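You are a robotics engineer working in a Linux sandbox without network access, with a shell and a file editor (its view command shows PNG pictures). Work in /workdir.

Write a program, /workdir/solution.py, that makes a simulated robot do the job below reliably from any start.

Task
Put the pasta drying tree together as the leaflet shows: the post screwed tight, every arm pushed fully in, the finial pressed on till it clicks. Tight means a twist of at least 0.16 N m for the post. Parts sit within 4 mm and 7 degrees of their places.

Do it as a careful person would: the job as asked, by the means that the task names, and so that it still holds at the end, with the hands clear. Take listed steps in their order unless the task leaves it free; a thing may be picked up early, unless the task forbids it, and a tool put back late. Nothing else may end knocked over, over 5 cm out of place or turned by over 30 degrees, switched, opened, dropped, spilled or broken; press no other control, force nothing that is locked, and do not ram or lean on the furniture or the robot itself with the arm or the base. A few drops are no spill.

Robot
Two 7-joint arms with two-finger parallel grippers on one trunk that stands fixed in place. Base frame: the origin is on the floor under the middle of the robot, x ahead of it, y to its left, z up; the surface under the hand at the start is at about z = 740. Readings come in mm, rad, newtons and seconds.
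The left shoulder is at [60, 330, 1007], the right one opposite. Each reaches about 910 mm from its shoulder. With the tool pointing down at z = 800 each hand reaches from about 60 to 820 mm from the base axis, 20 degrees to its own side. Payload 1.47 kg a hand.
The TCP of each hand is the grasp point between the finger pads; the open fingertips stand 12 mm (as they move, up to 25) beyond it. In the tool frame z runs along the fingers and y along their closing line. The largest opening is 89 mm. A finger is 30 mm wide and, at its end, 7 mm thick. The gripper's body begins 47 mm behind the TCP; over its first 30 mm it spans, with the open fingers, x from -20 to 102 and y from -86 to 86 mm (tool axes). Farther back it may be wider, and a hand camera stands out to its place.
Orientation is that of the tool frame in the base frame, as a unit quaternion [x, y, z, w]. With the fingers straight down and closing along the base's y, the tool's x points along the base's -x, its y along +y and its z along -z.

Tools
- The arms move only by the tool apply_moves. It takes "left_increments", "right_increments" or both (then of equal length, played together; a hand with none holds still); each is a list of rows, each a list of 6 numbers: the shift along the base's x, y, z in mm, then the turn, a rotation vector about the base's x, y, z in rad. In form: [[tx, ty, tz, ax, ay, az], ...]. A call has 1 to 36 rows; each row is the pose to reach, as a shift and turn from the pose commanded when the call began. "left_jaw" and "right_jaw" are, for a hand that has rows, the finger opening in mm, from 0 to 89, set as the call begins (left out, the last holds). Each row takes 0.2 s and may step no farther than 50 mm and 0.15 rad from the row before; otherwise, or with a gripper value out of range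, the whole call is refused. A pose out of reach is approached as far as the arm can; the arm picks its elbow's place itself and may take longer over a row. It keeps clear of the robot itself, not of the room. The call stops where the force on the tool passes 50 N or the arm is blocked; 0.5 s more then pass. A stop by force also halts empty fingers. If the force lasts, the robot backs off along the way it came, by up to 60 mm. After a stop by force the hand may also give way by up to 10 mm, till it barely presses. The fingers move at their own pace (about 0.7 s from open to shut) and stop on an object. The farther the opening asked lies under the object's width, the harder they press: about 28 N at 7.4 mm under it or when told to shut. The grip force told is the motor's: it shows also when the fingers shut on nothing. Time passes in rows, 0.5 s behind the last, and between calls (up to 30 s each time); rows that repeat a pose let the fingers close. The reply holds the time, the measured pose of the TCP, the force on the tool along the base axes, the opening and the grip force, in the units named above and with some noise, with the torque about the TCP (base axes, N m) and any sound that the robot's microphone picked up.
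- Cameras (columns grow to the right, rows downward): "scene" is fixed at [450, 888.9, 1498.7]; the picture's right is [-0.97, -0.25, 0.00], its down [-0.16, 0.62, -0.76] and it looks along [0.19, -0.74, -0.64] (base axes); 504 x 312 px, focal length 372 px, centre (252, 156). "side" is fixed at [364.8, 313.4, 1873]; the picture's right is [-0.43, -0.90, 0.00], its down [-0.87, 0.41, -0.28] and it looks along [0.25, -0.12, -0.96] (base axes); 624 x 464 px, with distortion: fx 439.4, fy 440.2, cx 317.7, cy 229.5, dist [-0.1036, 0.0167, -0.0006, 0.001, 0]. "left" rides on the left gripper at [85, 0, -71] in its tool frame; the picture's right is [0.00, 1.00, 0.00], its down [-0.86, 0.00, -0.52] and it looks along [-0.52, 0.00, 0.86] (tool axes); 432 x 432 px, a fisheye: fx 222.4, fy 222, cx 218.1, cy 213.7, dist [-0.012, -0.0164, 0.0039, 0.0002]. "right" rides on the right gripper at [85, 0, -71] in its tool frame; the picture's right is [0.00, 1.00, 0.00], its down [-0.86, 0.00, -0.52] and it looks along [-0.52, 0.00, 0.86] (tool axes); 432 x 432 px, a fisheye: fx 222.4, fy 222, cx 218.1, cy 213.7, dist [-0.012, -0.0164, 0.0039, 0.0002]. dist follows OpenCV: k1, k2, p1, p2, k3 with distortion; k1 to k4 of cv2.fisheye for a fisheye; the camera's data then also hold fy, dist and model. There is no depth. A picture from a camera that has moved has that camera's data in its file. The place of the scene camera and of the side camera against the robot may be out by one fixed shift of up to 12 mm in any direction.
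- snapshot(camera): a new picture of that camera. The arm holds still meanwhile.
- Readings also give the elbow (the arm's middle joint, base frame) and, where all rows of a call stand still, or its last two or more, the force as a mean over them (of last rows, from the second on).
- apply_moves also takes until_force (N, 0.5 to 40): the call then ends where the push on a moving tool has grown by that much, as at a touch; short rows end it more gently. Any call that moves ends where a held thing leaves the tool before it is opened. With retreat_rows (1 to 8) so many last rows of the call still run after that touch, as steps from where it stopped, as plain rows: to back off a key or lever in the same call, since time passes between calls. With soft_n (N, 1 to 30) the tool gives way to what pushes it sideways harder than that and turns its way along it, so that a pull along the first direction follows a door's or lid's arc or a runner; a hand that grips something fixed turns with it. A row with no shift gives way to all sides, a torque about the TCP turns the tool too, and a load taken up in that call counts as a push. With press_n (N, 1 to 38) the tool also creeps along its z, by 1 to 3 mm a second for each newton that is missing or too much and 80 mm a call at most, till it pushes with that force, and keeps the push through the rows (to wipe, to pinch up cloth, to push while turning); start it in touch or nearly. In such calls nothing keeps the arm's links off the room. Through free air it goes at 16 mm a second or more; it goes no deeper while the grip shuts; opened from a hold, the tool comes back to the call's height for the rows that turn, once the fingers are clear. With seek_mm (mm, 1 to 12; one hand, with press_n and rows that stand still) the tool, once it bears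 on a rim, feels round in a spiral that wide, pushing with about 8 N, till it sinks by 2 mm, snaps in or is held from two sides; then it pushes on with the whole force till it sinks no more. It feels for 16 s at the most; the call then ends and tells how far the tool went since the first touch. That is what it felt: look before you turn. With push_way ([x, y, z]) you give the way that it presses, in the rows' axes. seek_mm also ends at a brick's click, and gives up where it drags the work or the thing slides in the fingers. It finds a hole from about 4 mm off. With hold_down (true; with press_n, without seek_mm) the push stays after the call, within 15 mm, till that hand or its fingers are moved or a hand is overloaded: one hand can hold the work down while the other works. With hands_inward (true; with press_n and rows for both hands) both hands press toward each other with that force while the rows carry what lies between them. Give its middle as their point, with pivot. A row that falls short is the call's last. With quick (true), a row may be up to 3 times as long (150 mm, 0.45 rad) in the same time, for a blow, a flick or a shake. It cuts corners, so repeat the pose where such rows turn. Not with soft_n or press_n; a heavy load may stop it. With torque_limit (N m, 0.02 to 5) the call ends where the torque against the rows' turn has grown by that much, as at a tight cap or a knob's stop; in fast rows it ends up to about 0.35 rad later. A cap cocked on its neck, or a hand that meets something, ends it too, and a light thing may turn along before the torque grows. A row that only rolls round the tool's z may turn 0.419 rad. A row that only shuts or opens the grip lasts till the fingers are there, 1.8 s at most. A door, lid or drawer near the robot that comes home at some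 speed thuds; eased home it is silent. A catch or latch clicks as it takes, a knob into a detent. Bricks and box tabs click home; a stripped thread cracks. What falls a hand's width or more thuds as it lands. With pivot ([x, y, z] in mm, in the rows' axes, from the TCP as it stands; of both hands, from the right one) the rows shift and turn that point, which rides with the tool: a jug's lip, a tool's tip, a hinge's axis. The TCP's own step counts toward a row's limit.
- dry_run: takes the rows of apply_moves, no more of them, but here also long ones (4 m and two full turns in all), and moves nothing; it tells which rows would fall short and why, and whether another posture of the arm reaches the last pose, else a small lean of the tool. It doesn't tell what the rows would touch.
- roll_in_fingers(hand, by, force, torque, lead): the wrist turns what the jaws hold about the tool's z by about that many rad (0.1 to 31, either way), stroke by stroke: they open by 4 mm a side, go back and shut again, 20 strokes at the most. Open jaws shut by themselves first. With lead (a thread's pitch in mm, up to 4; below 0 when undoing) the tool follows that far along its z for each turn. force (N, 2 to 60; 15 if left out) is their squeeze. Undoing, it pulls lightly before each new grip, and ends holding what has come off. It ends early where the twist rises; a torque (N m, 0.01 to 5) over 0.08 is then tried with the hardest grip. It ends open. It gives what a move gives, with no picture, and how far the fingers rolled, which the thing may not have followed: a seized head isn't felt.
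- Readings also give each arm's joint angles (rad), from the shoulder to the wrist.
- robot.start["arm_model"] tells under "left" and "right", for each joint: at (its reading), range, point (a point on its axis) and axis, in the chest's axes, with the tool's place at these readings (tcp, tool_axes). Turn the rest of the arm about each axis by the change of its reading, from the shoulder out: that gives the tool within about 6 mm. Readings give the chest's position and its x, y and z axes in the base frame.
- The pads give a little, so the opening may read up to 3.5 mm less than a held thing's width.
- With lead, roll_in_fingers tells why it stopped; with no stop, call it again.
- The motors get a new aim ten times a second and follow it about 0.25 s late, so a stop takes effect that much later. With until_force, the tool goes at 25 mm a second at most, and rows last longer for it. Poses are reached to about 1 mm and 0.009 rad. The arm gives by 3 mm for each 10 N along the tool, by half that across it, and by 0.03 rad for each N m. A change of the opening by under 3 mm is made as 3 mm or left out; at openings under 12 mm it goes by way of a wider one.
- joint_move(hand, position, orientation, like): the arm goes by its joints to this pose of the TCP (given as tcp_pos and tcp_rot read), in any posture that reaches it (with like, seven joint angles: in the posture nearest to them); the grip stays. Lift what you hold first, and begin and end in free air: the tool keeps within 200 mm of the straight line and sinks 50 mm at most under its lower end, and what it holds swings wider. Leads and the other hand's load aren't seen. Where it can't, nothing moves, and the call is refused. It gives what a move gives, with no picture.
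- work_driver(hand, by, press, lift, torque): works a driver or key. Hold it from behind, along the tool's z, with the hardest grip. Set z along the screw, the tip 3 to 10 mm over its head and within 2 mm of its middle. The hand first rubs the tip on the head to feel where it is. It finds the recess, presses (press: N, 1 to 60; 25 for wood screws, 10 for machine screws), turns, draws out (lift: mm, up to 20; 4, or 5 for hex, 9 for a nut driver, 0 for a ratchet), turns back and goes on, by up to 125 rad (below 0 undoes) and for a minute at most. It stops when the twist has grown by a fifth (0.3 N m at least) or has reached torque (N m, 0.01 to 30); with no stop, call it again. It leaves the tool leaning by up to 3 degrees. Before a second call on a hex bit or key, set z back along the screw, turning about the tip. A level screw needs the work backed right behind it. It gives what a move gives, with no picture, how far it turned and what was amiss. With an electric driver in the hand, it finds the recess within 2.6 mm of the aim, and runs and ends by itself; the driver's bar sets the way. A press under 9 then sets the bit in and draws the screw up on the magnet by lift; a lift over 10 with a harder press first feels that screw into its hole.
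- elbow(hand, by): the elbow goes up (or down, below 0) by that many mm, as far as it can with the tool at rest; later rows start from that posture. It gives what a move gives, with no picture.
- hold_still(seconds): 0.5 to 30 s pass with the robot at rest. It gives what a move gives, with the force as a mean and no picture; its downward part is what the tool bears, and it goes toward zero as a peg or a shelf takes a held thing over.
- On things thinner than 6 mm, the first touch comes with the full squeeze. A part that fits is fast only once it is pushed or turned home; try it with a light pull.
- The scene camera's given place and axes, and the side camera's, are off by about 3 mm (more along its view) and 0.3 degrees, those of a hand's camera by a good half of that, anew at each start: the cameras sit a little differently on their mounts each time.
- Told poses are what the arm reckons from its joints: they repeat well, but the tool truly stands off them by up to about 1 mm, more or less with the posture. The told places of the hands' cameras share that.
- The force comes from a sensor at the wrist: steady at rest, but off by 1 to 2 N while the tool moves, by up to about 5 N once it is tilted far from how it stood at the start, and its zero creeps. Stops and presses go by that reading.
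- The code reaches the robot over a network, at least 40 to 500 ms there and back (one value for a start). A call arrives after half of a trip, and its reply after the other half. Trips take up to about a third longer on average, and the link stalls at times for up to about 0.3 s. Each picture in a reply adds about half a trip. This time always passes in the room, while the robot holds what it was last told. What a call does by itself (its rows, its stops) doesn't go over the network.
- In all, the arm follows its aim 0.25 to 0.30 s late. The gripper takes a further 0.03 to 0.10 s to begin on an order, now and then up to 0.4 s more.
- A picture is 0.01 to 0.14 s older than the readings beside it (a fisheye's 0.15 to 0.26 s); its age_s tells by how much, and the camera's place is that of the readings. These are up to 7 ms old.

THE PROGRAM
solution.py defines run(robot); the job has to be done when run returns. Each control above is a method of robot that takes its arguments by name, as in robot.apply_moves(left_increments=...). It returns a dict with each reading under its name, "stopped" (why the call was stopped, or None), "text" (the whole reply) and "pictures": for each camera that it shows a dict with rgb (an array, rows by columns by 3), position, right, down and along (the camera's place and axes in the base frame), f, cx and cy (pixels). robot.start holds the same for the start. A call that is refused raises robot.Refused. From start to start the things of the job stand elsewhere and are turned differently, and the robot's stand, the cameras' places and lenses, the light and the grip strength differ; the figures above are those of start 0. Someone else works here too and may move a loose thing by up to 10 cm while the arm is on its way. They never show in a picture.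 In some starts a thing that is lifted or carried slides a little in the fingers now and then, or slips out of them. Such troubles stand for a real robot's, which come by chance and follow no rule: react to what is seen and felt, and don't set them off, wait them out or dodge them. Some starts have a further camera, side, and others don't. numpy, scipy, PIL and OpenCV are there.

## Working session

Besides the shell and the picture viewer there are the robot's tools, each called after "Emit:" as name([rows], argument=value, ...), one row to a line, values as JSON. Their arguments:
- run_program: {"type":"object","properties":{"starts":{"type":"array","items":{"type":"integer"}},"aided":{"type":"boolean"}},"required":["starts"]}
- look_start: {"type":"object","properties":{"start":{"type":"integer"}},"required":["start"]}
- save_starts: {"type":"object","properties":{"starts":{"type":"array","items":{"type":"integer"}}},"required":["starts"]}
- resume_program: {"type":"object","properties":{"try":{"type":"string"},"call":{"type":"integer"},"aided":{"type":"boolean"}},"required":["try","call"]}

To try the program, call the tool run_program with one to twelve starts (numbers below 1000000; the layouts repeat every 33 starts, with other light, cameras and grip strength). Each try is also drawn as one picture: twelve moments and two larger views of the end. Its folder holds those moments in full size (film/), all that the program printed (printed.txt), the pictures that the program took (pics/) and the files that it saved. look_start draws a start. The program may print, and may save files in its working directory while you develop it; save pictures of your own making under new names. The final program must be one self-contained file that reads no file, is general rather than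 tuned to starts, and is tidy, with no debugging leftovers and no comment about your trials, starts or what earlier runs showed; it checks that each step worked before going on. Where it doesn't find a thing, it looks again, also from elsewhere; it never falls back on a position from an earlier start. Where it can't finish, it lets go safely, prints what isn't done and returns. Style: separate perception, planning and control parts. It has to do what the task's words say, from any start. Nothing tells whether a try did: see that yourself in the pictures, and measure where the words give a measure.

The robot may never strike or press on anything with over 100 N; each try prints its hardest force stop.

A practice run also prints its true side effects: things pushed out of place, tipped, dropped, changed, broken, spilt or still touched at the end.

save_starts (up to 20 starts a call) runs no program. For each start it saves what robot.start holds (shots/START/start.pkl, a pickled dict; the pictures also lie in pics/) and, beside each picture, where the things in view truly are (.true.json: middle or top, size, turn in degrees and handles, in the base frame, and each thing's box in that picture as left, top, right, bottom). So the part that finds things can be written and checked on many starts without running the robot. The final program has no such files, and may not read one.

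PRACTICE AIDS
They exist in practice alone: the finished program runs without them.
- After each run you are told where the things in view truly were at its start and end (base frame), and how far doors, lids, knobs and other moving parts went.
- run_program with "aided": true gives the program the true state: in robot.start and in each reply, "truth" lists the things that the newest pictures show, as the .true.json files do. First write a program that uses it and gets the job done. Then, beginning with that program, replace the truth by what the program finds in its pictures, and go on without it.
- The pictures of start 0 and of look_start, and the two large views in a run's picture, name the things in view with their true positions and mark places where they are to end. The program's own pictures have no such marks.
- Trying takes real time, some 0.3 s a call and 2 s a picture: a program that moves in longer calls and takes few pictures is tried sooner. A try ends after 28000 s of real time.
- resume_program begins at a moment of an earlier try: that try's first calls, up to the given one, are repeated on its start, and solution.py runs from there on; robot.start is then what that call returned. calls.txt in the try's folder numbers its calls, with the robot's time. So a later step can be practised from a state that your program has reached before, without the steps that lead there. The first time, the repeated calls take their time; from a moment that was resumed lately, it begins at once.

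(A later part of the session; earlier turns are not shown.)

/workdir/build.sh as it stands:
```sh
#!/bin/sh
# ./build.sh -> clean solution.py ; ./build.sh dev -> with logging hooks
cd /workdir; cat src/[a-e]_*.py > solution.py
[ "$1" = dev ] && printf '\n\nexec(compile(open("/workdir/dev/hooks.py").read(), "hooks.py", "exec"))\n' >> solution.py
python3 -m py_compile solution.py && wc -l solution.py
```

```bash
cd /workdir && cat src/c_planning.py
```

```text
# =============================================================================
# Planning
# =============================================================================

ALL_ROUND = np.radians(np.arange(0, 360, 15.0))
STAGE, HOVER, GOAL = 0, 2, 5        # places on a way down
ARM_GRIP = 106.0                    # how far from its tip an arm is held for fitting


class Arm:
    """One arm's kinematics, for many postures at once."""

    def __init__(self, start, side):
        model = start["arm_model"][side]
        chest, origin = np.array(start["chest axes"], float).T, np.array(start["chest position"], float)
        self.zero = np.array(model["at"], float)
        self.low, self.high = np.array(model["range"], float).T + [[0.15], [-0.15]]
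        self.low[3] = 0.62                                  # short of a straight elbow
        self.points = np.array(model["point"]) @ chest.T + origin
        self.axes = unit(np.array(model["axis"]) @ chest.T)
        self.tcp = chest @ model["tcp"] + origin
        self.tool = Rotation.from_matrix(chest @ np.array(model["tool_axes"]).T).as_matrix()
        self.shoulder = self.points[1]
        self.roll_sign = np.sign(self.axes[6] @ self.tool[:, 2])

    def forward(self, joints):
        """Tool rotations and positions, and the joints' points and axes."""
        change = joints - self.zero
        rotation, shift = np.tile(np.eye(3), (len(joints), 1, 1)), np.zeros((len(joints), 3))
        points, axes = [], []
        for point, axis, angle in zip(self.points, self.axes, change.T[:, :, None, None]):
            points.append(rotation @ point + shift)
            axes.append(rotation @ axis)
            skew = np.cross(np.eye(3), axis)
            rotation = rotation @ (np.eye(3) + np.sin(angle) * skew + (1 - np.cos(angle)) * (skew @ skew))
            shift = points[-1] - rotation @ point
        return rotation @ self.tool, rotation @ self.tcp + shift, np.stack(points, 1), np.stack(axes, 1)

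    def solve(self, joints, rotations, positions, steps):
        """Follow tool poses with the least joint motion, as the robot does; also tells which got there."""
        for _ in range(steps):
            rotation, position, points, axes = self.forward(joints)
            error = np.hstack([(positions - position) / 300, turn_vector(rotations @ rotation.swapaxes(1, 2))])
            reached = length(error) < 0.005
            if reached.all():
                break
            slopes = np.concatenate([np.cross(axes, position[:, None] - points) / 300, axes], 2)
            change = (slopes @ np.linalg.solve(slopes.swapaxes(1, 2) @ slopes + 2e-3 * np.eye(6),
                                               error[..., None]))[..., 0]
            joints = joints + change / np.maximum(1, np.abs(change).max(1, keepdims=True) / 0.45)
        return joints, reached

    def strain(self, joints):
        """How awkward postures are; infinite beyond the joints' ranges."""
        room = np.minimum(joints - self.low, self.high - joints)
        cost = 1.5 * (ramp(room, 0.4, 0) ** 2).sum(1) + np.abs(joints) @ (0.05, 0, 0.25, 0, 0.15, 0, 0)
        return np.where(room.min(1) > 0, cost, np.inf)

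    def postures(self, rotations, positions):
        """For each tool pose, a few elbow-up postures that take it, and whether they do."""
        bearing = heading_of(positions - 200 * rotations[..., 2] - self.shoulder) * self.axes[0, 2]
        seeds = np.array([(-0.6 * swing, 0.3, swing, 1.5, 0, 1.2, 0) for swing in (0, -0.7, 0.7)])
        joints = (seeds + np.multiply.outer(bearing, np.eye(7)[0])[:, None]).reshape(-1, 7)
        rotations, positions = np.repeat(rotations, 3, 0), np.repeat(positions, 3, 0)
        local = self.forward(joints)[0].swapaxes(1, 2) @ rotations
        joints[:, 6] += self.roll_sign * np.arctan2(local[:, 1, 0] - local[:, 0, 1], local[:, 0, 0] + local[:, 1, 1])
        joints, reached = self.solve(joints, rotations, positions, 16)
        joints[:, ::2] = wrap(joints[:, ::2])
        return joints.reshape(-1, 3, 7), reached.reshape(-1, 3)

    def balls(self, joints, tool_balls):
        """Balls in the base frame that cover the links, the hand and what it holds."""
        rotation, position, points, axes = self.forward(joints)
        shoulder, upper, elbow, wrist, flange = (points[:, index] for index in (1, 2, 3, 4, 6))
        forearm = axes[:, 4] * np.sign(((wrist - elbow) * axes[:, 4]).sum(1, keepdims=True))
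        centres = [shoulder + part * (upper - shoulder) for part in (0, 0.3, 0.55, 0.8)] + [elbow]
        centres += [wrist - back * forearm for back in (280, 210, 140, 70, 0)]
        centres += [flange - back * rotation[..., 2] for back in (97, 48)]
        radii = np.tile([105.0, 90, 62, 70, 115, 70, 55, 60, 85, 85, 60, 45], (len(joints), 1))
        return np.concatenate([np.dstack([np.stack(centres, 1), radii]),
                               place_balls(tool_balls, rotation, position)], 1)


class Space:
    """What an arm must keep clear of. It may come close to the parts in near, and touch those in without."""

    def __init__(self, world, other_arm, near=(), without=()):
        self.other_arm = other_arm
        self.close = [Solid((TABLE - 500) * UP, np.eye(3), (3000, 3000, 500), 1)] + world.rests()
        self.wary = world.furniture()
        for part in world.parts("loose", "fitted"):
            if part in without:
                continue
            if part in near or (part.shape is DOWEL and part.state == "loose"):
                self.close += part.solids(1 if part in near else 2.5)
            else:
                self.wary += part.solids(5)

    def gaps(self, balls):
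        """The least gap of each set of balls to anything, and to the things to be wary of."""
        flat = balls.reshape(-1, 4)
        to_arm = (cdist(flat[:, :3], self.other_arm[:, :3]) - self.other_arm[:, 3]).min(1) - flat[:, 3] - 12
        wary = np.minimum(self.least_gap(self.wary, flat), to_arm).reshape(balls.shape[:-1]).min(-1)
        return np.minimum(wary, self.least_gap(self.close, flat).reshape(balls.shape[:-1]).min(-1)), wary

    @staticmethod
    def least_gap(solids, balls, far=60.0):
        least = np.full(len(balls), far)
        for solid in solids:
            near = length(balls[:, :3] - solid.centre) - balls[:, 3] < length(solid.half) + solid.room + far
            least[near] = np.minimum(least[near], solid.gap(balls[near]))
        return least


@dataclass(frozen=True, eq=False)
class Path:
    """Tool positions to go through at one rotation, and the postures at the first and the last of them."""
    cost: float
    index: int
    rotation: np.ndarray
    positions: np.ndarray
    first: np.ndarray
    last: np.ndarray


def choose_path(hand, space, tool_balls, rotations, tracks, costs):
    """The best of many tracks, each with its rotation and cost, that is in reach and clear; or None."""
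    arm = hand.arm
    wrists = tracks - 247 * rotations[:, None, :, 2]
    index = np.flatnonzero((length(wrists - arm.shoulder).max(1) < 715) & np.isfinite(costs))
    if len(index):
        gaps, berths = space.gaps(place_balls(tool_balls, rotations[index, None], tracks[index]))
        clear = gaps.min(1) > 0
        index, costs = index[clear], (costs[index] + ramp(berths.min(1), 30, 0))[clear]
    if not len(index):
        return None
    first, reached = arm.postures(rotations[index], tracks[index, 0])
    index, costs = (np.repeat(values, 3)[reached.ravel()] for values in (index, costs))
    first = joints = first[reached]
    strain = np.zeros(len(first))
    for step in range(tracks.shape[1]):
        if len(index):
            joints, reached = arm.solve(joints, rotations[index], tracks[index, step], 10)
            gaps, berths = space.gaps(arm.balls(joints, tool_balls[:0]))
            strain = np.maximum(strain, arm.strain(joints) + ramp(berths, 40, 0))
            keep = reached & (gaps > 0) & np.isfinite(strain)
            index, costs, first, joints, strain = (a[keep] for a in (index, costs, first, joints, strain))
    if not len(index):
        return None
    costs = costs + strain + 0.06 * np.abs(first - hand.joints).sum(1)
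    best = costs.argmin()
    return Path(costs[best], index[best], rotations[index[best]], tracks[index[best]], first[best], joints[best])


def plan_travel(world, hand, start, goal, space, tool_balls, rng):
    """Postures that lead from one posture to another in straight, clear joint moves, or None.

    The hand stays over all loose things or over the lower of its two ends, and a load keeps over the table.
    """
    arm, ends = hand.arm, np.array([start, goal])
    end_balls = arm.balls(ends, tool_balls)
    end_gaps = space.gaps(end_balls)[0]
    floor = min(world.loose_top(), (end_balls[..., 2] - end_balls[..., 3]).min()) - 20

    def clear(a, b):
        joints = np.linspace(a, b, int(np.abs(b - a) @ (40, 40, 30, 30, 20, 20, 8)) + 3)
        balls = arm.balls(joints, tool_balls)
        needed = np.minimum(25, (end_gaps - 3 + 50 * cdist(joints, ends)).min(1))
        return (space.gaps(balls)[0] > needed).all() and (balls[..., 2] - balls[..., 3]).min() > floor

    if clear(start, goal):
        return split_travel(arm, [start, goal])
    blends = start + np.multiply.outer(np.linspace(0, 1, 5), goal - start)
    rotations, positions = arm.forward(blends)[:2]
    inward = unit((arm.shoulder - positions) * (1, 1, 0))
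    nodes = [ends, [hand.lookout], blends[rng.integers(5, size=30)] + rng.normal(0, 0.35, (30, 7))]
    for up, back in ((70, 0), (60, 70), (160, 0), (160, 60), (160, 170), (280, 0), (280, 150)):
        joints, reached = arm.solve(blends, rotations, positions + up * UP + back * inward, 12)
        nodes.append(joints[reached])
    nodes = np.vstack(nodes)
    usable = (space.gaps(arm.balls(nodes, tool_balls))[0] > 20) & np.isfinite(arm.strain(nodes))
    nodes = np.vstack([ends, nodes[2:][usable[2:]]])
    costs = cdist(nodes, nodes, "chebyshev") + 0.3 * cdist(nodes, nodes) + 0.5
    if hand.part:
        costs[:, 2:] += 3 * ramp(world.inside_table(arm.forward(nodes[2:])[1]), 50, -10)
    queue, reached = [(0.0, 0.0, [0])], set()
    while queue:
        _, cost, route = heapq.heappop(queue)
        if route[-1] in reached or (len(route) > 1 and not clear(*nodes[route[-2:]])):
            continue
        if route[-1] == 1:
            return split_travel(arm, nodes[route])
        reached.add(route[-1])
        for node in set(range(len(nodes))) - reached:
            so_far = cost + costs[route[-1], node]
            heapq.heappush(queue, (so_far + costs[node, 1] * (node != 1), so_far, route + [node]))
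    return None


def split_travel(arm, postures):
    """The same joint path in pieces that each keep near a straight line, as a joint move must."""
    pieces = []
    for a, b in zip(postures[:-1], postures[1:]):
        track = arm.forward(np.linspace(a, b, 15))[1]
        stray = length(track - np.linspace(track[0], track[-1], 15)).max()
        if stray > 130 or track[:, 2].min() < track[[0, -1], 2].min() - 30:
            pieces += split_travel(arm, [a, (a + b) / 2, b])
        else:
            pieces.append(b)
    return pieces


@dataclass(frozen=True)
class Hold:
    """A way to take a part between the pads."""
    along: float        # where on its axis
    width: float        # how thick it is there
    opening: float      # of the jaws on the way in
    tilt: float         # of the hand, in degrees
    drop: float         # how far the pads' lowest corner is under that place
    sense: int = 0      # of a lying part: whether the camera is toward its top (1) or its foot (-1)
    skew: float = 0.0   # of the jaws against a lying part, which turns as they shut
    cost: float = 0.0

    def pad_point(self):
        """The point of the tool that goes onto the part's axis."""
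        sine, cosine = abs(np.sin(np.radians(self.tilt))), np.cos(np.radians(self.tilt))
        inward = min(FINGER_WIDTH / 2, self.drop / (2 * sine + 1e-9))
        return np.array([np.sign(self.tilt) * (inward - FINGER_WIDTH / 2), 0,
                         fingertip(self.width) - (self.drop - inward * sine) / cosine])

    def in_hand(self):
        """The part's pose in the tool frame, once it is held."""
        rotation = pointing(0.0, np.radians(self.tilt))
        axis = rotation.T @ (self.sense * X if self.sense else UP)
        return Pose(self.pad_point() - self.along * axis, axis)

    def centred(self, pose):
        """A part's pose in the tool frame after the jaws have shut on it."""
        axis = unit(pose.axis * (1, 0, 1))
        return Pose(pose.point(self.along) * (1, 0, 1) - self.along * axis, axis)

    def tool_poses(self, pose):
        """The rotations and positions of the tool that give this hold, and what each costs."""
        if self.sense:
            rolls = np.radians([0, -8, 8, -16, 16, -24, 24])
            plain = pointing(heading_of(self.sense * pose.axis), np.radians(self.tilt))
            rotations = turn(self.skew * UP) @ turn(np.outer(rolls, pose.axis)) @ plain
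            costs = 3 * np.abs(rolls)
        else:
            rotations = pointing(ALL_ROUND, np.radians(self.tilt))
            costs = np.zeros(len(rotations))
        return rotations, pose.point(self.along) - rotations @ self.pad_point(), costs + self.cost


def holds_for(part, purpose):
    """Ways to take a part as it stands or lies, cheapest first: to "fit" it or only to "shift" it."""
    shape, holds = part.shape, []
    if shape is BASE:
        holds = [Hold(36, 8, 30, tilt, 7.5, cost=abs(tilt) / 30) for tilt in (0, 12, 24, -15)]
    elif shape is DOWEL and purpose == "fit":
        holds = [Hold(along, 12, 28, tilt, drop, sense, cost=abs(tilt - 45) / 20 + (11 - drop) / 4)
                 for tilt in (45, 35, 55) for drop in (11, 8, 4.5)
                 for along, sense in ((DOWEL.length - ARM_GRIP, 1), (ARM_GRIP, -1))]
    elif shape is DOWEL:
        holds = [Hold(80 + off, 12, 28, tilt, drop, sense, cost=abs(tilt) / 15 + abs(off) / 30 + (9 - drop) / 5)
                 for tilt in (0, 10, -10, 25, 45, 60) for off in (0, -25, 25, -68, 68) for drop in (9, 4)
                 for sense in (1, -1)]
    elif part.pose.upright:
        along, width = {POST: (102, 42), HEAD: (144, 42), FINIAL: (24, 32)}[shape]
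        drop = 14 if shape is HEAD else 11
        holds = [Hold(along, width, width + 24, tilt, drop, cost=abs(tilt - 5) / 45)
                 for tilt in (0, 15, -15, 30, 45, -35, 58)]
    else:
        along, width = {POST: (55, 36), HEAD: (95, 42), FINIAL: (24, 32)}[shape]
        drops = (11,) if shape is FINIAL else (15, 10)
        if purpose == "fit":
            holds = [Hold(along, width, width + 26, tilt, drop, -int(np.sign(tilt)),
                          cost=abs(tilt - 45) / 60 + (drops[0] - drop) / 8)
                     for tilt in (45, 32, 58, -22) for drop in drops]
        else:
            holds = [Hold(along, width, 86 if skew else width + 26, tilt, drop, sense, skew,
                          cost=tilt / 60 + (drops[0] - drop) / 8 + 2 * abs(skew))
                     for tilt in (0, 25, 45, 60) for drop in drops for sense in (1, -1)
                     for skew in (0, -0.3, 0.3, -0.55, 0.55)]
    return sorted(holds, key=lambda hold: hold.cost)


def way_back(rotations):
    """The direction in which a hand leaves a grasp: in the plane of its pads, between up and backward."""
    closing = rotations[..., 1]
    return unit(unit(UP - closing * closing[..., 2:]) - rotations[..., 2])


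def tool_pose(in_hand, pose, closing):
    """The tool's rotation and position that give a held part this pose, its jaws along closing."""
    rotation = frame(pose.axis, closing) @ frame(in_hand.axis, Y).T
    return rotation, pose.foot - rotation @ in_hand.foot


def pushed_arm():
    """The pose, in the tool frame, of an arm whose outer end the shut fingers push with their edge."""
    outward = pointing(0.0, np.pi / 4).T @ -X
    return Pose(np.array([FINGER_WIDTH / 2, 0, fingertip(0)]) - DOWEL.length * outward, outward)


PUSHING = pushed_arm()


def tip_first(shape, in_hand):
    """An arm is the same at both ends; call the end that stands out before the fingers its foot."""
    return in_hand.reversed(shape.length) if shape is DOWEL and in_hand.axis[0] > 0 else in_hand


def way_down(positions, backs, stage, hover):
    """Tracks down to tool positions along these directions, from a stage by way of a hover height."""
    stage = max(stage, hover)
    rises = np.array([stage, (stage + hover) / 2, hover, 0.6 * hover, 0.25 * hover, 0])
    return positions[:, None] + rises[:, None] * (backs / backs[..., 2:])[..., None, :]


def holder_height(world):
    """The height of the TCP of a hand that holds the head by its top and can turn over the fitted arms."""
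    tops = [arm.pose.foot[2] + DOWEL.radius + 2 + fingertip(2 * HEAD.radius) for arm in world.fitted_arms()]
    return max([HEAD_TOP + 4] + tops)


def plan_site(world, shoulders):
    """Where the base should stand so that both hands reach over it, and the parts in its way there."""
    start = world.base.pose.foot[:2]
    sites = np.vstack([start, grid((380, 680), (-220, 221), 10.0).reshape(-1, 2)])
    reach = cdist(sites, shoulders[:, :2]).max(1)
    overhang = np.maximum(BASE.radius + 5 - world.inside_table(sites), 0)
    shift = length(sites - start)
    costs = ((np.maximum(reach - 585, 0) / 22) ** 2 + overhang / 6 + 2 * ramp(sites[:, 0], 470, 400)
             + 1.2 * (shift > 0) + shift / 400 + 100 * (reach > 636) + 100 * (overhang > 45))
    track = start + np.linspace(0, 1, 16)[:, None, None] * (sites - start)
    discs = np.concatenate([track, np.broadcast_to((TABLE + 15, BASE.radius), track.shape)], -1)

    def gaps(solids):
        return np.min([solid.gap(discs) for solid in solids], 0)

    def hits(solids):
        gap = gaps(solids)
        return gap.min(0) < np.minimum(10, gap[0] - 1)

    arms = [solid for arm in world.arms if arm.state == "loose" for solid in arm.solids(0)]
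    costs += 100 * hits(world.furniture() + world.rests() + arms)
    if arms:
        costs += 2 * ramp(gaps(arms)[-1], 70, 0)
    blocked = {part: hits(part.solids(0)) for part in world.parts("loose") if part.shape in (POST, HEAD, FINIAL)}
    if world.finial in blocked:
        blocked[world.finial] |= length(sites - world.finial.middle[:2]) < 150
    best = np.argmin(costs + 2.5 * sum(blocked.values()))
    return at_height(sites[best], TABLE), [part for part in blocked if blocked[part][best]], costs[best] < 100


def free_slots(world):
    """Poses of an arm on the rests that are not taken."""
    taken = [arm.middle for arm in world.parts("loose") if arm.shape is DOWEL]
    return [pose for slot in world.slots if all(length(slot.point(DOWEL.length / 2) - middle) > 20 for middle in taken)
            for pose in (slot, slot.reversed(DOWEL.length))]


def free_places(world, part, shoulder, keep_clear, count=70):
    """Poses on the table in which a part is clear of everything and of some discs (x, y, radius), best first."""
    shape, (height, lying) = part.shape, RESTING[part.shape][0]
    spots = grid((300, 800), (-440, 441), 20.0).reshape(-1, 2)
    swings = np.array([0, -0.7, 0.7, -1.3, 1.3, -1.8, 1.8] if lying else [0.0])
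    spots, swings = np.repeat(spots, len(swings), 0), np.tile(swings, len(spots))
    axes = level(heading_of(shoulder[:2] - spots) + swings) if lying else np.tile(UP, (len(spots), 1))
    feet = np.column_stack([spots, np.full(len(spots), height)]) - shape.length / 2 * axes
    points = feet[:, None] + np.linspace(0.1, 0.9, 5)[:, None] * shape.length * axes[:, None]
    balls = np.dstack([points, np.full(points.shape[:2], shape.radius)])
    solids = world.furniture() + world.rests() + [
        solid for other in world.parts("loose", "fitted") if other is not part for solid in other.solids(0)]
    gaps = [solid.gap(balls) for solid in solids] + [world.inside_table(points) - shape.radius - 10]
    gaps += [length(points[..., :2] - disc[:2]) - disc[2] - shape.radius + 20 for disc in keep_clear]
    gaps = np.min(gaps, (0, 2))
    costs = (length(spots - part.middle[:2]) / 500 + 1.5 * ramp(gaps, 70, 20) + 0.3 * np.abs(swings)
             + 3 * ramp(length(spots - shoulder[:2]), 560, 760))
    marks, chosen = np.column_stack([spots, 100 * swings]), []
    for index in np.argsort(costs):
        if gaps[index] > 20 and len(chosen) < count and all(length(marks[index] - marks[chosen]) > 45):
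            chosen.append(index)
    return [Pose(feet[index], axes[index]) for index in chosen]


@dataclass(frozen=True, eq=False)
class Grasp:
    cost: float
    hand: object
    part: Part
    hold: Hold
    path: Path


@dataclass(frozen=True, eq=False)
class Station:
    """How the hands share the fitting of arms: one holds the head, the other comes from this heading."""
    cost: float
    holder: object
    holder_path: Path
    heading: float

    def holder_balls(self):
        holder = self.holder
        return holder.balls() if holder.busy else holder.arm.balls(self.holder_path.last[None], hand_balls(62))[0]


class Planner:
    """Chooses hands, holds and ways. A hand that need not stay where it is counts as parked."""

    def __init__(self, world):
        self.world = world
        self.tries = Counter()
        self.rng = np.random.default_rng(0)

    def space(self, hand, near=(), without=()):
        other = hand.other
        return Space(self.world, other.balls(None if other.stays else other.lookout), near, without)

    def travel(self, hand, joints):
        space = Space(self.world, hand.other.balls())
        for _ in range(4):
            if route := plan_travel(self.world, hand, hand.joints, joints, space, hand.tool_balls(), self.rng):
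                return route
        return None

    def way_to_view(self, hand, spot):
        """To where the hand's camera is at this spot and looks down."""
        rotations = pointing(ALL_ROUND, CAMERA_TILT)
        return choose_path(hand, self.space(hand), hand.tool_balls(), rotations,
                           (spot - rotations @ CAMERA_IN_TOOL)[:, None], np.zeros(len(rotations)))

    def way_to_take(self, hand, part, hold, drag=None, only=None):
        rotations, positions, costs = hold.tool_poses(part.pose)
        if only is not None:
            costs = np.where(np.arange(len(costs)) == only, costs, np.inf)
        stage = 80 if part.shape is HEAD else self.world.loose_top() - part.pose.point(hold.along)[2] + hold.drop
        tracks = way_down(positions, way_back(rotations), stage, 58 if part.shape is HEAD else 50)
        if drag is not None:
            tracks = np.hstack([tracks, positions[:, None] + np.outer((0.33, 0.67, 1), drag), tracks[:, :1] + drag])
        space = self.space(hand, [part] + (self.world.tree() if part.astray else []))
        return choose_path(hand, space, hand_balls(hold.opening), rotations, tracks, costs)

    def way_to_set(self, hand, shape, in_hand, pose, depth=0.0):
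        """Down with a held part to this pose, over a pin that long, and away from it with open jaws."""
        rotations, positions = tool_pose(in_hand, pose, level(ALL_ROUND) @ pose.rotation.T)
        usable = rotations[:, 2, 2] < -0.05
        top = pose.point(shape.length)[2] + (0 if pose.upright else shape.radius)
        backs = np.where(usable[:, None], way_back(rotations), UP)
        tracks = np.hstack([way_down(positions, UP, self.world.loose_top() - pose.foot[2], depth + 28),
                            way_down(positions, backs, 0, top - positions[0, 2] + 45)[:, HOVER + 1:1:-1]])
        return choose_path(hand, self.space(hand, self.world.tree()), hand_balls(2 * shape.radius + 18),
                           rotations, tracks, np.where(usable, 2 * np.abs(rotations[:, 2, 1]), np.inf))

    def way_from_above(self, hand, height, headings=ALL_ROUND, tilt=0.0):
        """Straight down over the tree, the camera toward one of these headings, with the other hand out of the way."""
        world = self.world
        top = max([world.loose_top()] + [part.pose.point(part.shape.length)[2] + 10 for part in world.tree()])
        rotations = pointing(headings, tilt)
        spots = world.on_axis(height) - (fingertip(0) + FINIAL.radius) * (rotations[:, :, 2] + UP)
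        space = Space(world, hand.other.balls(hand.other.lookout), world.tree())
        return choose_path(hand, space, hand_balls(62), rotations, way_down(spots, UP, top + 25 - height, 20),
                           np.zeros(len(headings)))

    def way_to_brace(self, hand):
        """Down with shut fingers to just over the base's rim, where that is over the table."""
        tilts = np.radians([45, 55, 65])
        rotations = np.concatenate([pointing(ALL_ROUND + np.pi, tilt) for tilt in tilts])
        spots = np.tile(self.world.on_axis(BASE_TOP + 4) + 80 * level(ALL_ROUND), (len(tilts), 1))
        positions = spots - rotations @ (-FINGER_WIDTH / 2, 0, fingertip(0))
        costs = np.where(self.world.inside_table(spots) > 10, 0.0, np.inf)
        return choose_path(hand, self.space(hand, [self.world.base]), hand_balls(0), rotations,
                           way_down(positions, way_back(rotations), 70, 30), costs)

    def way_to_hole(self, hand, in_hand, hole, station):
        """In with an arm, or behind one, from outside the circle of the others; then up, and aside to look at it."""
        world = self.world
        outward, across = level(station.heading), level(station.heading + np.pi / 2)
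        rotation, position = tool_pose(in_hand, world.arm_pose(hole, station.heading), across)
        run, leave = 60 if in_hand is PUSHING else 205, 35 * way_back(rotation)
        tracks = position + np.array([np.vstack([np.outer((1, 0.75, 0.5, 0.3, 0.15, 0), run * outward), leave,
                                                 leave + 15 * UP + 65 * outward + aside * across])
                                      for aside in (-80, 80)])
        space = Space(world, station.holder_balls(), world.tree(), world.fitted_arms())
        return choose_path(hand, space, hand_balls(30), np.array([rotation] * 2), tracks,
                           1.5 * ramp(world.inside_table(tracks[:, STAGE]), 30, -70))

    def station(self, hand, in_hand, holes):
        """The best way for this hand to fit arms to these holes while the other holds the head, or None."""
        stations, toward = [], heading_of(hand.arm.shoulder - self.world.on_axis(0))
        for heading in toward + np.radians(np.arange(-75, 76, 15)):
            if held := self.way_from_above(hand.other, holder_height(self.world), np.array([heading + np.pi])):
                station = Station(held.cost, hand.other, held, heading)
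                paths = [self.way_to_hole(hand, in_hand, hole, station) for hole in (holes[0], holes[-1])]
                if all(paths):
                    stations.append(replace(station, cost=held.cost + max(path.cost for path in paths)))
        return min(stations, key=lambda station: station.cost, default=None)

    def grasp(self, part, purpose, hands, onward=None, drag=None):
        """The cheapest grasp of a part from which onward(hand, in_hand) finds a way too, or None."""
        best = None
        for hold, hand in itertools.product(holds_for(part, purpose), hands):
            if best and best.cost < hold.cost + 1:
                break
            path = self.way_to_take(hand, part, hold, drag)
            further = path and (onward(hand, tip_first(part.shape, hold.in_hand())) if onward else path)
            if further:
                across = ramp(part.middle[1] * np.sign(hand.arm.shoulder[1]), 50, -250)
                cost = path.cost + (further.cost if onward else 0) + 2 * across + 0.7 * self.tries[hand, part, hold]
                if (best is None or cost < best.cost) and self.leads_out(hand, part, hold, path):
                    best = Grasp(cost, hand, part, hold, path)
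        return best

    def leads_out(self, hand, part, hold, path):
        """Whether the arm gets from the start of this path to its lookout with the part in the hand."""
        balls = hand_balls(hold.opening)
        if part.shape is not BASE:
            balls = np.vstack([balls, part_balls(part.shape, hold.in_hand())])
        space = self.space(hand, without=[part])
        return (space.gaps(hand.arm.balls(path.first[None], balls))[0] > 5
                and plan_travel(self.world, hand, path.first, hand.lookout, space, balls, self.rng))

    def way_to_rest(self, hand, part, in_hand, keep_clear):
        """The way with a held part to a free place from which it can be taken for fitting, and that place."""
        world, shape = self.world, part.shape
        for pose in free_slots(world) if shape is DOWEL else free_places(world, part, hand.arm.shoulder, keep_clear):
            path, trial = self.way_to_set(hand, shape, in_hand, pose), Part(shape, pose)
            if path and any(self.way_to_take(taker, trial, hold)
                            for hold in holds_for(trial, "fit") for taker in (hand, hand.other)):
                return path, pose
        return None, None
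```

```bash
cd /workdir && ./build.sh dev && ls runs | tail -5
```

```text
2350 solution.py
018_start32
019_start0
019_start15
019_start5
019_start9
```

Emit:
run_program(starts=[0,15,11,16,29,3,7,19], aided=true)

```text
start 0: the program ran to its end; ended at 769 s after 443 calls; force stops 0; side effects: none; picture: runs/020_start0/film.png
truly, at the start (base frame, mm): round tree base middle [611.0, 12.0, 759.0], turned -77.0 degrees; drilled head middle [788.0, 53.0, 826.0], turned 27.0 degrees; dowel arm middle [459.0, 317.0, 760.0], turned -67.0 degrees; dowel arm middle [556.0, -287.0, 760.0], turned -78.0 degrees; dowel arm middle [499.0, 335.0, 760.0], turned -67.0 degrees; dowel arm middle [599.0, -278.0, 760.0], turned -78.0 degrees; dowel arm middle [540.0, 352.0, 760.0], turned -67.0 degrees; dowel arm middle [642.0, -268.0, 760.0], turned -78.0 degrees; dowel arm middle [580.0, 370.0, 760.0], turned -67.0 degrees; dowel arm middle [685.0, -259.0, 760.0], turned -78.0 degrees; post middle [744.0, 199.0, 761.0], turned 23.0 degrees; ball finial middle [474.0, -299.0, 758.0], turned 175.0 degrees; dowel rest middle [620.0, -273.0, 750.0], turned -78.0 degrees; dowel rest middle [519.0, 343.0, 750.0], turned -67.0 degrees
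truly, at the end (base frame, mm): round tree base middle [544.0, 3.0, 759.0], turned -46.0 degrees; drilled head middle [544.0, 3.0, 962.0], turned -132.0 degrees; dowel arm middle [542.0, 75.0, 958.0], turned -89.0 degrees; dowel arm middle [496.0, -50.0, 974.0], turned -132.0 degrees; dowel arm middle [596.0, -46.0, 942.0], turned 136.0 degrees; dowel arm middle [615.0, 7.0, 990.0], turned 3.0 degrees; dowel arm middle [593.0, 57.0, 909.0], turned 48.0 degrees; dowel arm middle [548.0, -68.0, 1022.0], turned -87.0 degrees; dowel arm middle [472.0, 1.0, 926.0], turned 2.0 degrees; dowel arm middle [491.0, 51.0, 1006.0], turned 138.0 degrees; post middle [544.0, 3.0, 833.0], turned 102.0 degrees; ball finial middle [544.0, 3.0, 1056.0], turned -155.0 degrees; dowel rest middle [522.0, 345.0, 750.0], turned -67.0 degrees
The post is tight, at 0.25 N m.
Setback: the arm slipped out of the fingers.
The finial has clicked.
Setback: the right hand was held up (out of reach).
The tree is put together.

start 15: the program ran to its end; ended at 899 s after 527 calls; force stops 0; side effects: none; picture: runs/020_start15/film.png
truly, at the start (base frame, mm): round tree base middle [654.0, -35.0, 759.0], turned -128.0 degrees; drilled head middle [846.0, -134.0, 826.0], turned -64.0 degrees; dowel arm middle [619.0, 356.0, 760.0], turned -103.0 degrees; dowel arm middle [631.0, -276.0, 760.0], turned -104.0 degrees; dowel arm middle [662.0, 346.0, 760.0], turned -103.0 degrees; dowel arm middle [673.0, -286.0, 760.0], turned -104.0 degrees; dowel arm middle [705.0, 335.0, 760.0], turned -103.0 degrees; dowel arm middle [716.0, -297.0, 760.0], turned -104.0 degrees; dowel arm middle [748.0, 325.0, 760.0], turned -103.0 degrees; dowel arm middle [759.0, -307.0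, 760.0], turned -104.0 degrees; post middle [676.0, 185.0, 761.0], turned -8.0 degrees; ball finial middle [519.0, -209.0, 758.0], turned -114.0 degrees; dowel rest middle [683.0, 341.0, 750.0], turned -103.0 degrees; dowel rest middle [695.0, -292.0, 750.0], turned -104.0 degrees
truly, at the end (base frame, mm): round tree base middle [541.0, 0.0, 759.0], turned -98.0 degrees; drilled head middle [541.0, 0.0, 962.0], turned -130.0 degrees; dowel arm middle [495.0, -55.0, 974.0], turned 50.0 degrees; dowel arm middle [587.0, 56.0, 909.0], turned 50.0 degrees; dowel arm middle [534.0, 71.0, 958.0], turned 95.0 degrees; dowel arm middle [469.0, -7.0, 925.0], turned -175.0 degrees; dowel arm middle [612.0, 9.0, 990.0], turned -173.0 degrees; dowel arm middle [596.0, -46.0, 941.0], turned -40.0 degrees; dowel arm middle [487.0, 46.0, 1006.0], turned -41.0 degrees; dowel arm middle [548.0, -71.0, 1022.0], turned -85.0 degrees; post middle [541.0, 0.0, 833.0], turned -14.0 degrees; ball finial middle [541.0, 0.0, 1056.0], turned -96.0 degrees
Setback: the post slipped out of the fingers.
Setback: the post slipped out of the fingers.
The post is tight, at 0.23 N m.
Setback: the arm slipped out of the fingers.
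Setback: the next hole is not where it should be.
Setback: the next hole is not where it should be.
Setback: the right hand was held up (out of reach).
The finial has clicked.
Setback: the left hand was held up (out of reach).
The tree is put together.

start 11: the program ran to its end; ended at 85 s after 73 calls; force stops 0; side effects: pt post is still touched; picture: runs/020_start11/film.png
truly, at the start (base frame, mm): round tree base middle [703.0, -4.0, 759.0], turned -80.0 degrees; drilled head middle [542.0, -34.0, 826.0], turned 147.0 degrees; dowel arm middle [571.0, 363.0, 760.0], turned -101.0 degrees; dowel arm middle [576.0, -311.0, 760.0], turned -102.0 degrees; dowel arm middle [614.0, 354.0, 760.0], turned -101.0 degrees; dowel arm middle [619.0, -321.0, 760.0], turned -102.0 degrees; dowel arm middle [658.0, 346.0, 760.0], turned -101.0 degrees; dowel arm middle [662.0, -330.0, 760.0], turned -102.0 degrees; dowel arm middle [701.0, 337.0, 760.0], turned -101.0 degrees; dowel arm middle [705.0, -340.0, 760.0], turned -102.0 degrees; post middle [808.0, 184.0, 761.0], turned 178.0 degrees; ball finial middle [681.0, 145.0, 758.0], turned -128.0 degrees; dowel rest middle [641.0, -326.0, 750.0], turned -102.0 degrees; dowel rest middle [636.0, 350.0, 750.0], turned -101.0 degrees
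truly, at the end (base frame, mm): round tree base middle [582.0, -1.0, 759.0], turned -75.0 degrees; drilled head middle [579.0, 199.0, 826.0], turned 177.0 degrees; dowel arm middle [571.0, 363.0, 760.0], turned -101.0 degrees; dowel arm middle [576.0, -311.0, 760.0], turned -102.0 degrees; dowel arm middle [614.0, 354.0, 760.0], turned -101.0 degrees; dowel arm middle [619.0, -321.0, 760.0], turned -102.0 degrees; dowel arm middle [658.0, 346.0, 760.0], turned -101.0 degrees; dowel arm middle [662.0, -330.0, 760.0], turned -102.0 degrees; dowel arm middle [701.0, 337.0, 760.0], turned -101.0 degrees; dowel arm middle [705.0, -340.0, 760.0], turned -102.0 degrees; post middle [368.0, 290.0, 1143.0], turned -179.0 degrees; ball finial middle [681.0, 145.0, 758.0], turned -128.0 degrees
Setback: the left arm refused: it found no way there; nothing moved.
Setback: the left arm refused: it found no way there; nothing moved.
Setback: the left arm refused: it found no way there; nothing moved.
Setback: the left arm refused: it found no way there; nothing moved.
Setback: the left arm refused: it found no way there; nothing moved.
Setback: the left arm refused: it found no way there; nothing moved.
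Setback: the left arm refused: it found no way there; nothing moved.
Setback: the left arm refused: it found no way there; nothing moved.
Setback: the left arm refused: it found no way there; nothing moved.
Setback: the left arm refused: it found no way there; nothing moved.
While clearing up: the left arm refused: it found no way there; nothing moved.
While clearing up: the left arm refused: it found no way there; nothing moved.
Not done: the post is not on the base; the post is not screwed tight; the head is not on the post; only 0 of 8 arms are in; the arms have not been looked over; the finial is not on the head; the finial has not clicked.

start 16: the program ran to its end; ended at 737 s after 439 calls; force stops 0; side effects: none; picture: runs/020_start16/film.png
truly, at the start (base frame, mm): round tree base middle [550.0, 134.0, 759.0], turned -109.0 degrees; drilled head middle [388.0, -107.0, 826.0], turned 26.0 degrees; dowel arm middle [428.0, 481.0, 760.0], turned -102.0 degrees; dowel arm middle [557.0, -94.0, 760.0], turned -112.0 degrees; dowel arm middle [471.0, 472.0, 760.0], turned -102.0 degrees; dowel arm middle [598.0, -111.0, 760.0], turned -112.0 degrees; dowel arm middle [514.0, 462.0, 760.0], turned -102.0 degrees; dowel arm middle [639.0, -127.0, 760.0], turned -112.0 degrees; dowel arm middle [557.0, 453.0, 760.0], turned -102.0 degrees; dowel arm middle [679.0, -144.0, 760.0], turned -112.0 degrees; post middle [763.0, 418.0, 761.0], turned 132.0 degrees; ball finial middle [606.0, 295.0, 758.0], turned 71.0 degrees; dowel rest middle [493.0, 467.0, 750.0], turned -102.0 degrees; dowel rest middle [618.0, -119.0, 750.0], turned -112.0 degrees
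truly, at the end (base frame, mm): round tree base middle [471.0, 102.0, 759.0], turned 126.0 degrees; drilled head middle [471.0, 102.0, 962.0], turned 60.0 degrees; dowel arm middle [452.0, 170.0, 1022.0], turned -75.0 degrees; dowel arm middle [490.0, 32.0, 957.0], turned -75.0 degrees; dowel arm middle [534.0, 68.0, 1006.0], turned 152.0 degrees; dowel arm middle [409.0, 138.0, 941.0], turned 149.0 degrees; dowel arm middle [403.0, 83.0, 990.0], turned 15.0 degrees; dowel arm middle [540.0, 121.0, 926.0], turned 16.0 degrees; dowel arm middle [507.0, 164.0, 974.0], turned 60.0 degrees; dowel arm middle [436.0, 39.0, 910.0], turned -120.0 degrees; post middle [471.0, 102.0, 833.0], turned -135.0 degrees; ball finial middle [471.0, 102.0, 1056.0], turned 41.0 degrees
The post is tight, at 0.29 N m.
Setback: the next hole is not where it should be.
The finial has clicked.
Setback: the left hand was held up (out of reach).
The tree is put together.

start 29: the program ran to its end; ended at 68 s after 46 calls; force stops 0; side effects: none; picture: runs/020_start29/film.png
truly, at the start (base frame, mm): round tree base middle [626.0, 62.0, 759.0], turned -101.0 degrees; drilled head middle [517.0, -316.0, 826.0], turned 131.0 degrees; dowel arm middle [544.0, 284.0, 760.0], turned -57.0 degrees; dowel arm middle [592.0, -330.0, 760.0], turned -89.0 degrees; dowel arm middle [581.0, 308.0, 760.0], turned -57.0 degrees; dowel arm middle [636.0, -329.0, 760.0], turned -89.0 degrees; dowel arm middle [618.0, 333.0, 760.0], turned -57.0 degrees; dowel arm middle [680.0, -328.0, 760.0], turned -89.0 degrees; dowel arm middle [654.0, 357.0, 760.0], turned -57.0 degrees; dowel arm middle [724.0, -327.0, 760.0], turned -89.0 degrees; post middle [856.0, -31.0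, 761.0], turned -60.0 degrees; ball finial middle [463.0, -154.0, 758.0], turned -168.0 degrees; dowel rest middle [599.0, 321.0, 750.0], turned -57.0 degrees
truly, at the end (base frame, mm): round tree base middle [530.0, 20.0, 759.0], turned -99.0 degrees; drilled head middle [517.0, -316.0, 826.0], turned 131.0 degrees; dowel arm middle [544.0, 284.0, 760.0], turned -57.0 degrees; dowel arm middle [592.0, -330.0, 760.0], turned -89.0 degrees; dowel arm middle [581.0, 308.0, 760.0], turned -57.0 degrees; dowel arm middle [636.0, -329.0, 760.0], turned -89.0 degrees; dowel arm middle [618.0, 333.0, 760.0], turned -57.0 degrees; dowel arm middle [680.0, -328.0, 760.0], turned -89.0 degrees; dowel arm middle [654.0, 357.0, 760.0], turned -57.0 degrees; dowel arm middle [724.0, -327.0, 760.0], turned -89.0 degrees; post middle [935.0, 134.0, 761.0], turned 55.0 degrees; ball finial middle [463.0, -154.0, 758.0], turned -168.0 degrees
Setback: the post slipped out of the fingers.
Setback: the post is out of reach.
Setback: the post is out of reach.
Setback: the post is out of reach.
Setback: the post is out of reach.
Setback: the post is out of reach.
Setback: the post is out of reach.
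Setback: the post is out of reach.
Setback: the post is out of reach.
Setback: the post is out of reach.
Not done: the post is not on the base; the post is not screwed tight; the head is not on the post; only 0 of 8 arms are in; the arms have not been looked over; the finial is not on the head; the finial has not clicked.

start 3: the program ran to its end; ended at 1007 s after 532 calls; force stops 0; side effects: none; picture: runs/020_start3/film.png
truly, at the start (base frame, mm): round tree base middle [549.0, 69.0, 759.0], turned -163.0 degrees; drilled head middle [682.0, -98.0, 826.0], turned -148.0 degrees; dowel arm middle [414.0, 366.0, 760.0], turned -105.0 degrees; dowel arm middle [446.0, -208.0, 760.0], turned -85.0 degrees; dowel arm middle [456.0, 354.0, 760.0], turned -105.0 degrees; dowel arm middle [490.0, -204.0, 760.0], turned -85.0 degrees; dowel arm middle [499.0, 343.0, 760.0], turned -105.0 degrees; dowel arm middle [534.0, -200.0, 760.0], turned -85.0 degrees; dowel arm middle [541.0, 331.0, 760.0], turned -105.0 degrees; dowel arm middle [578.0, -196.0, 760.0], turned -85.0 degrees; post middle [763.0, 61.0, 761.0], turned 42.0 degrees; ball finial middle [411.0, -86.0, 758.0], turned 107.0 degrees; dowel rest middle [478.0, 348.0, 750.0], turned -105.0 degrees; dowel rest middle [512.0, -202.0, 750.0], turned -85.0 degrees
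truly, at the end (base frame, mm): round tree base middle [505.0, 64.0, 759.0], turned -120.0 degrees; drilled head middle [505.0, 64.0, 962.0], turned 115.0 degrees; dowel arm middle [438.0, 88.0, 1022.0], turned -20.0 degrees; dowel arm middle [569.0, 95.0, 1006.0], turned 26.0 degrees; dowel arm middle [536.0, -1.0, 910.0], turned -65.0 degrees; dowel arm middle [573.0, 40.0, 957.0], turned -20.0 degrees; dowel arm middle [440.0, 34.0, 942.0], turned 25.0 degrees; dowel arm middle [475.0, 129.0, 974.0], turned 115.0 degrees; dowel arm middle [528.0, 132.0, 926.0], turned -108.0 degrees; dowel arm middle [481.0, -3.0, 990.0], turned -110.0 degrees; post middle [505.0, 64.0, 833.0], turned 101.0 degrees; ball finial middle [505.0, 64.0, 1056.0], turned 180.0 degrees; dowel rest middle [477.0, 348.0, 750.0], turned -105.0 degrees; dowel rest middle [512.0, -202.0, 750.0], turned -85.0 degrees
Setback: the post slipped out of the fingers.
Setback: the post has gone down beside its pin.
Setback: the base is not where it was.
The post is tight, at 0.24 N m.
Setback: the next hole is not where it should be.
Setback: the arm slipped out of the fingers.
The finial has clicked.
The tree is put together.

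start 7: the program ran to its end; ended at 706 s after 428 calls; force stops 0; side effects: none; picture: runs/020_start7/film.png
truly, at the start (base frame, mm): round tree base middle [585.0, -18.0, 759.0], turned -81.0 degrees; drilled head middle [811.0, -9.0, 826.0], turned -111.0 degrees; dowel arm middle [540.0, 384.0, 760.0], turned -128.0 degrees; dowel arm middle [557.0, -344.0, 760.0], turned -70.0 degrees; dowel arm middle [574.0, 357.0, 760.0], turned -128.0 degrees; dowel arm middle [598.0, -329.0, 760.0], turned -70.0 degrees; dowel arm middle [609.0, 330.0, 760.0], turned -128.0 degrees; dowel arm middle [639.0, -314.0, 760.0], turned -70.0 degrees; dowel arm middle [643.0, 303.0, 760.0], turned -128.0 degrees; dowel arm middle [681.0, -298.0, 760.0], turned -70.0 degrees; post middle [556.0, 172.0, 761.0], turned -168.0 degrees; ball finial middle [440.0, 181.0, 758.0], turned -8.0 degrees; dowel rest middle [619.0, -321.0, 750.0], turned -70.0 degrees; dowel rest middle [591.0, 344.0, 750.0], turned -128.0 degrees
truly, at the end (base frame, mm): round tree base middle [543.0, -1.0, 759.0], turned -65.0 degrees; drilled head middle [543.0, -1.0, 962.0], turned 55.0 degrees; dowel arm middle [584.0, 58.0, 974.0], turned 55.0 degrees; dowel arm middle [502.0, -60.0, 910.0], turned -125.0 degrees; dowel arm middle [473.0, -13.0, 990.0], turned 10.0 degrees; dowel arm middle [614.0, 11.0, 926.0], turned 10.0 degrees; dowel arm middle [603.0, -40.0, 1006.0], turned 147.0 degrees; dowel arm middle [485.0, 41.0, 942.0], turned 145.0 degrees; dowel arm middle [533.0, 70.0, 1022.0], turned -82.0 degrees; dowel arm middle [555.0, -72.0, 957.0], turned -81.0 degrees; post middle [543.0, -1.0, 833.0], turned 77.0 degrees; ball finial middle [543.0,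 -1.0, 1056.0], turned -24.0 degrees
The post is tight, at 0.25 N m.
Setback: the next hole is not where it should be.
Setback: the next hole is not where it should be.
The finial has clicked.
The tree is put together.

start 19: the program ran to its end; ended at 664 s after 395 calls; force stops 0; side effects: none; picture: runs/020_start19/film.png
truly, at the start (base frame, mm): round tree base middle [568.0, -116.0, 759.0], turned 156.0 degrees; drilled head middle [484.0, -381.0, 826.0], turned 70.0 degrees; dowel arm middle [579.0, 294.0, 760.0], turned -92.0 degrees; dowel arm middle [656.0, -372.0, 760.0], turned -96.0 degrees; dowel arm middle [623.0, 293.0, 760.0], turned -92.0 degrees; dowel arm middle [700.0, -377.0, 760.0], turned -96.0 degrees; dowel arm middle [667.0, 292.0, 760.0], turned -92.0 degrees; dowel arm middle [743.0, -381.0, 760.0], turned -96.0 degrees; dowel arm middle [711.0, 291.0, 760.0], turned -92.0 degrees; dowel arm middle [787.0, -386.0, 760.0], turned -96.0 degrees; post middle [586.0, 85.0, 761.0], turned -16.0 degrees; ball finial middle [749.0, 35.0, 758.0], turned -54.0 degrees; dowel rest middle [645.0, 292.0, 750.0], turned -92.0 degrees
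truly, at the end (base frame, mm): round tree base middle [539.0, -39.0, 759.0], turned -168.0 degrees; drilled head middle [539.0, -39.0, 962.0], turned 37.0 degrees; dowel arm middle [549.0, 31.0, 1022.0], turned -98.0 degrees; dowel arm middle [610.0, -49.0, 926.0], turned -8.0 degrees; dowel arm middle [582.0, -96.0, 1006.0], turned 127.0 degrees; dowel arm middle [481.0, -83.0, 909.0], turned -143.0 degrees; dowel arm middle [468.0, -29.0, 990.0], turned -9.0 degrees; dowel arm middle [498.0, 20.0, 942.0], turned 125.0 degrees; dowel arm middle [596.0, 3.0, 974.0], turned -144.0 degrees; dowel arm middle [529.0, -110.0, 958.0], turned -98.0 degrees; post middle [539.0, -39.0, 833.0], turned 124.0 degrees; ball finial middle [539.0, -39.0, 1056.0], turned -84.0 degrees
The post is tight, at 0.22 N m.
Setback: the next hole is not where it should be.
The finial has clicked.
The tree is put together.
```

```bash
cd /workdir && ls runs | tail -9 && ls runs/020_start11 && cat runs/020_start11/log.txt | cut -c1-260 | tail -70
```

```text
019_start9
020_start0
020_start11
020_start15
020_start16
020_start19
020_start29
020_start3
020_start7
calls.txt
film
film.png
log.txt
pics
printed.txt
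rec.pkl
solution.py
[37 63]     fit post share 0.32 moved [6.  0.5 0. ] turn 0.1 at [749.  178.3 761. ] ERR [7.6 0.8 0. ]
[38 64]   L 2 [805.9 183.7 823.9] F [ 0.   0.1 -0.2] Tz 0.01 w 62.0  
[39 68]   L 15 [814.9 185.1 774.3] F [0.2 0.1 0.1] Tz 0.01 w 62.0 until_=4  
[40 69]   L 1 [815.1 184.9 774.4] F [0.5 0.1 1.5] Tz 0.02 w 36.0  
[41 70]   L 2 [815.3 184.9 792.6] F [ 0.2  0.1 -0.8] Tz 0.0 w 36.0  
[42 72]   L 9 [779.  181.2 952.8] F [ 0.2  0.1 -1. ] Tz 0.0 w 36.0  
[42 72] REFUSED joint_move it found no way there; nothing moved {'hand': array('left', dtype='<U4'), 'position': array([571.8,   5.8, 985.5]), 'like': array([ 0.5,  0.3,  0.1,  2.4,  0.1, -0.7, -0.1]), 'orientation': array([ 0.8, -0.2,  0.5,  0.1])}
[42 72] >>> Setback: the left arm refused: it found no way there; nothing moved.
[42 72] == take_stock
[43 72]   snap left
[44 72]   snap right
[44 72] == stand_post
[44 72] site [583.4  -0.9 740. ] -> [583.4  -0.9 740. ] [] True
[44 72] REFUSED joint_move it found no way there; nothing moved {'hand': array('left', dtype='<U4'), 'position': array([571.8,   5.8, 985.5]), 'like': array([ 0.5,  0.3,  0.1,  2.4,  0.1, -0.7, -0.1]), 'orientation': array([ 0.8, -0.2,  0.5,  0.1])}
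[44 72] >>> Setback: the left arm refused: it found no way there; nothing moved.
[44 72] == take_stock
[45 72]   snap left
[46 72]   snap right
[46 72] REFUSED joint_move it found no way there; nothing moved {'hand': array('left', dtype='<U4'), 'position': array([ 770.5,  168.3, 1004. ]), 'like': array([ 0. ,  0.7,  0.3,  1. , -0.1,  1.1, -0.5]), 'orientation': array([ 0.9, -0.4,  0.2,  0. ])}
[46 72] >>> Setback: the left arm refused: it found no way there; nothing moved.
[46 72] == take_stock
[47 72]   snap left
[48 72]   snap right
[48 72] == stand_post
[48 72] site [583.4  -0.9 740. ] -> [583.4  -0.9 740. ] [] True
[48 72] REFUSED joint_move it found no way there; nothing moved {'hand': array('left', dtype='<U4'), 'position': array([571.8,   5.8, 985.5]), 'like': array([ 0.5,  0.3,  0.1,  2.4,  0.1, -0.7, -0.1]), 'orientation': array([ 0.8, -0.2,  0.5,  0.1])}
[48 72] >>> Setback: the left arm refused: it found no way there; nothing moved.
[48 72] == take_stock
[49 72]   snap left
[50 72]   snap right
[50 72] REFUSED joint_move it found no way there; nothing moved {'hand': array('left', dtype='<U4'), 'position': array([ 770.5,  168.3, 1004. ]), 'like': array([ 0. ,  0.7,  0.3,  1. , -0.1,  1.1, -0.5]), 'orientation': array([ 0.9, -0.4,  0.2,  0. ])}
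[50 72] >>> Setback: the left arm refused: it found no way there; nothing moved.
[50 72] == take_stock
[51 72]   snap left
[52 72]   snap right
[52 72] == stand_post
[52 72] site [583.4  -0.9 740. ] -> [583.4  -0.9 740. ] [] True
[52 72] REFUSED joint_move it found no way there; nothing moved {'hand': array('left', dtype='<U4'), 'position': array([571.8,   5.8, 985.5]), 'like': array([ 0.5,  0.3,  0.1,  2.4,  0.1, -0.7, -0.1]), 'orientation': array([ 0.8, -0.2,  0.5,  0.1])}
[52 72] >>> Setback: the left arm refused: it found no way there; nothing moved.
[52 72] == take_stock
[53 72]   snap left
[54 72]   snap right
[54 72] REFUSED joint_move it found no way there; nothing moved {'hand': array('left', dtype='<U4'), 'position': array([ 770.5,  168.3, 1004. ]), 'like': array([ 0. ,  0.7,  0.3,  1. , -0.1,  1.1, -0.5]), 'orientation': array([ 0.9, -0.4,  0.2,  0. ])}
[54 72] >>> Setback: the left arm refused: it found no way there; nothing moved.
[54 72] == take_stock
[55 72]   snap left
[56 72]   snap right
[56 72] == stand_post
[56 72] site [583.4  -0.9 740. ] -> [583.4  -0.9 740. ] [] True
[56 72] REFUSED joint_move it found no way there; nothing moved {'hand': array('left', dtype='<U4'), 'position': array([571.8,   5.8, 985.5]), 'like': array([ 0.5,  0.3,  0.1,  2.4,  0.1, -0.7, -0.1]), 'orientation': array([ 0.8, -0.2,  0.5,  0.1])}
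[56 72] >>> Setback: the left arm refused: it found no way there; nothing moved.
[56 72] == take_stock
[57 72]   snap left
[58 72]   snap right
[58 72] REFUSED joint_move it found no way there; nothing moved {'hand': array('left', dtype='<U4'), 'position': array([ 770.5,  168.3, 1004. ]), 'like': array([ 0. ,  0.7,  0.3,  1. , -0.1,  1.1, -0.5]), 'orientation': array([ 0.9, -0.4,  0.2,  0. ])}
[58 72] >>> Setback: the left arm refused: it found no way there; nothing moved.
[58 72] == take_stock
[59 72]   snap left
[60 72]   snap right
[60 72] == stand_post
[60 72] site [583.4  -0.9 740. ] -> [583.4  -0.9 740. ] [] True
[60 72] REFUSED joint_move it found no way there; nothing moved {'hand': array('left', dtype='<U4'), 'position': array([571.8,   5.8, 985.5]), 'like': array([ 0.5,  0.3,  0.1,  2.4,  0.1, -0.7, -0.1]), 'orientation': array([ 0.8, -0.2,  0.5,  0.1])}
[60 72] >>> Setback: the left arm refused: it found no way there; nothing moved.
[60 72] == finish
[60 72] REFUSED joint_move it found no way there; nothing moved {'hand': array('left', dtype='<U4'), 'position': array([ 770.5,  168.3, 1004. ]), 'like': array([ 0. ,  0.7,  0.3,  1. , -0.1,  1.1, -0.5]), 'orientation': array([ 0.9, -0.4,  0.2,  0. ])}
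[60 72] >>> While clearing up: the left arm refused: it found no way there; nothing moved.
[60 72] REFUSED joint_move it found no way there; nothing moved {'hand': array('left', dtype='<U4'), 'position': array([ 770.5,  168.3, 1004. ]), 'like': array([ 0. ,  0.7,  0.3,  1. , -0.1,  1.1, -0.5]), 'orientation': array([ 0.9, -0.4,  0.2,  0. ])}
[60 72] >>> While clearing up: the left arm refused: it found no way there; nothing moved.
[61 85]   L J [ 353.2  289.9 1145.3] F [ 0.3 -0.3 -0.3] Tz 0.03 w 36.0   Jerr 0.01
[61 85] >>> Not done: the post is not on the base; the post is not screwed tight; the head is not on the post; only 0 of 8 arms are in; the arms have not been looked over; the finial is not on the head; the finial has not clicked.
```

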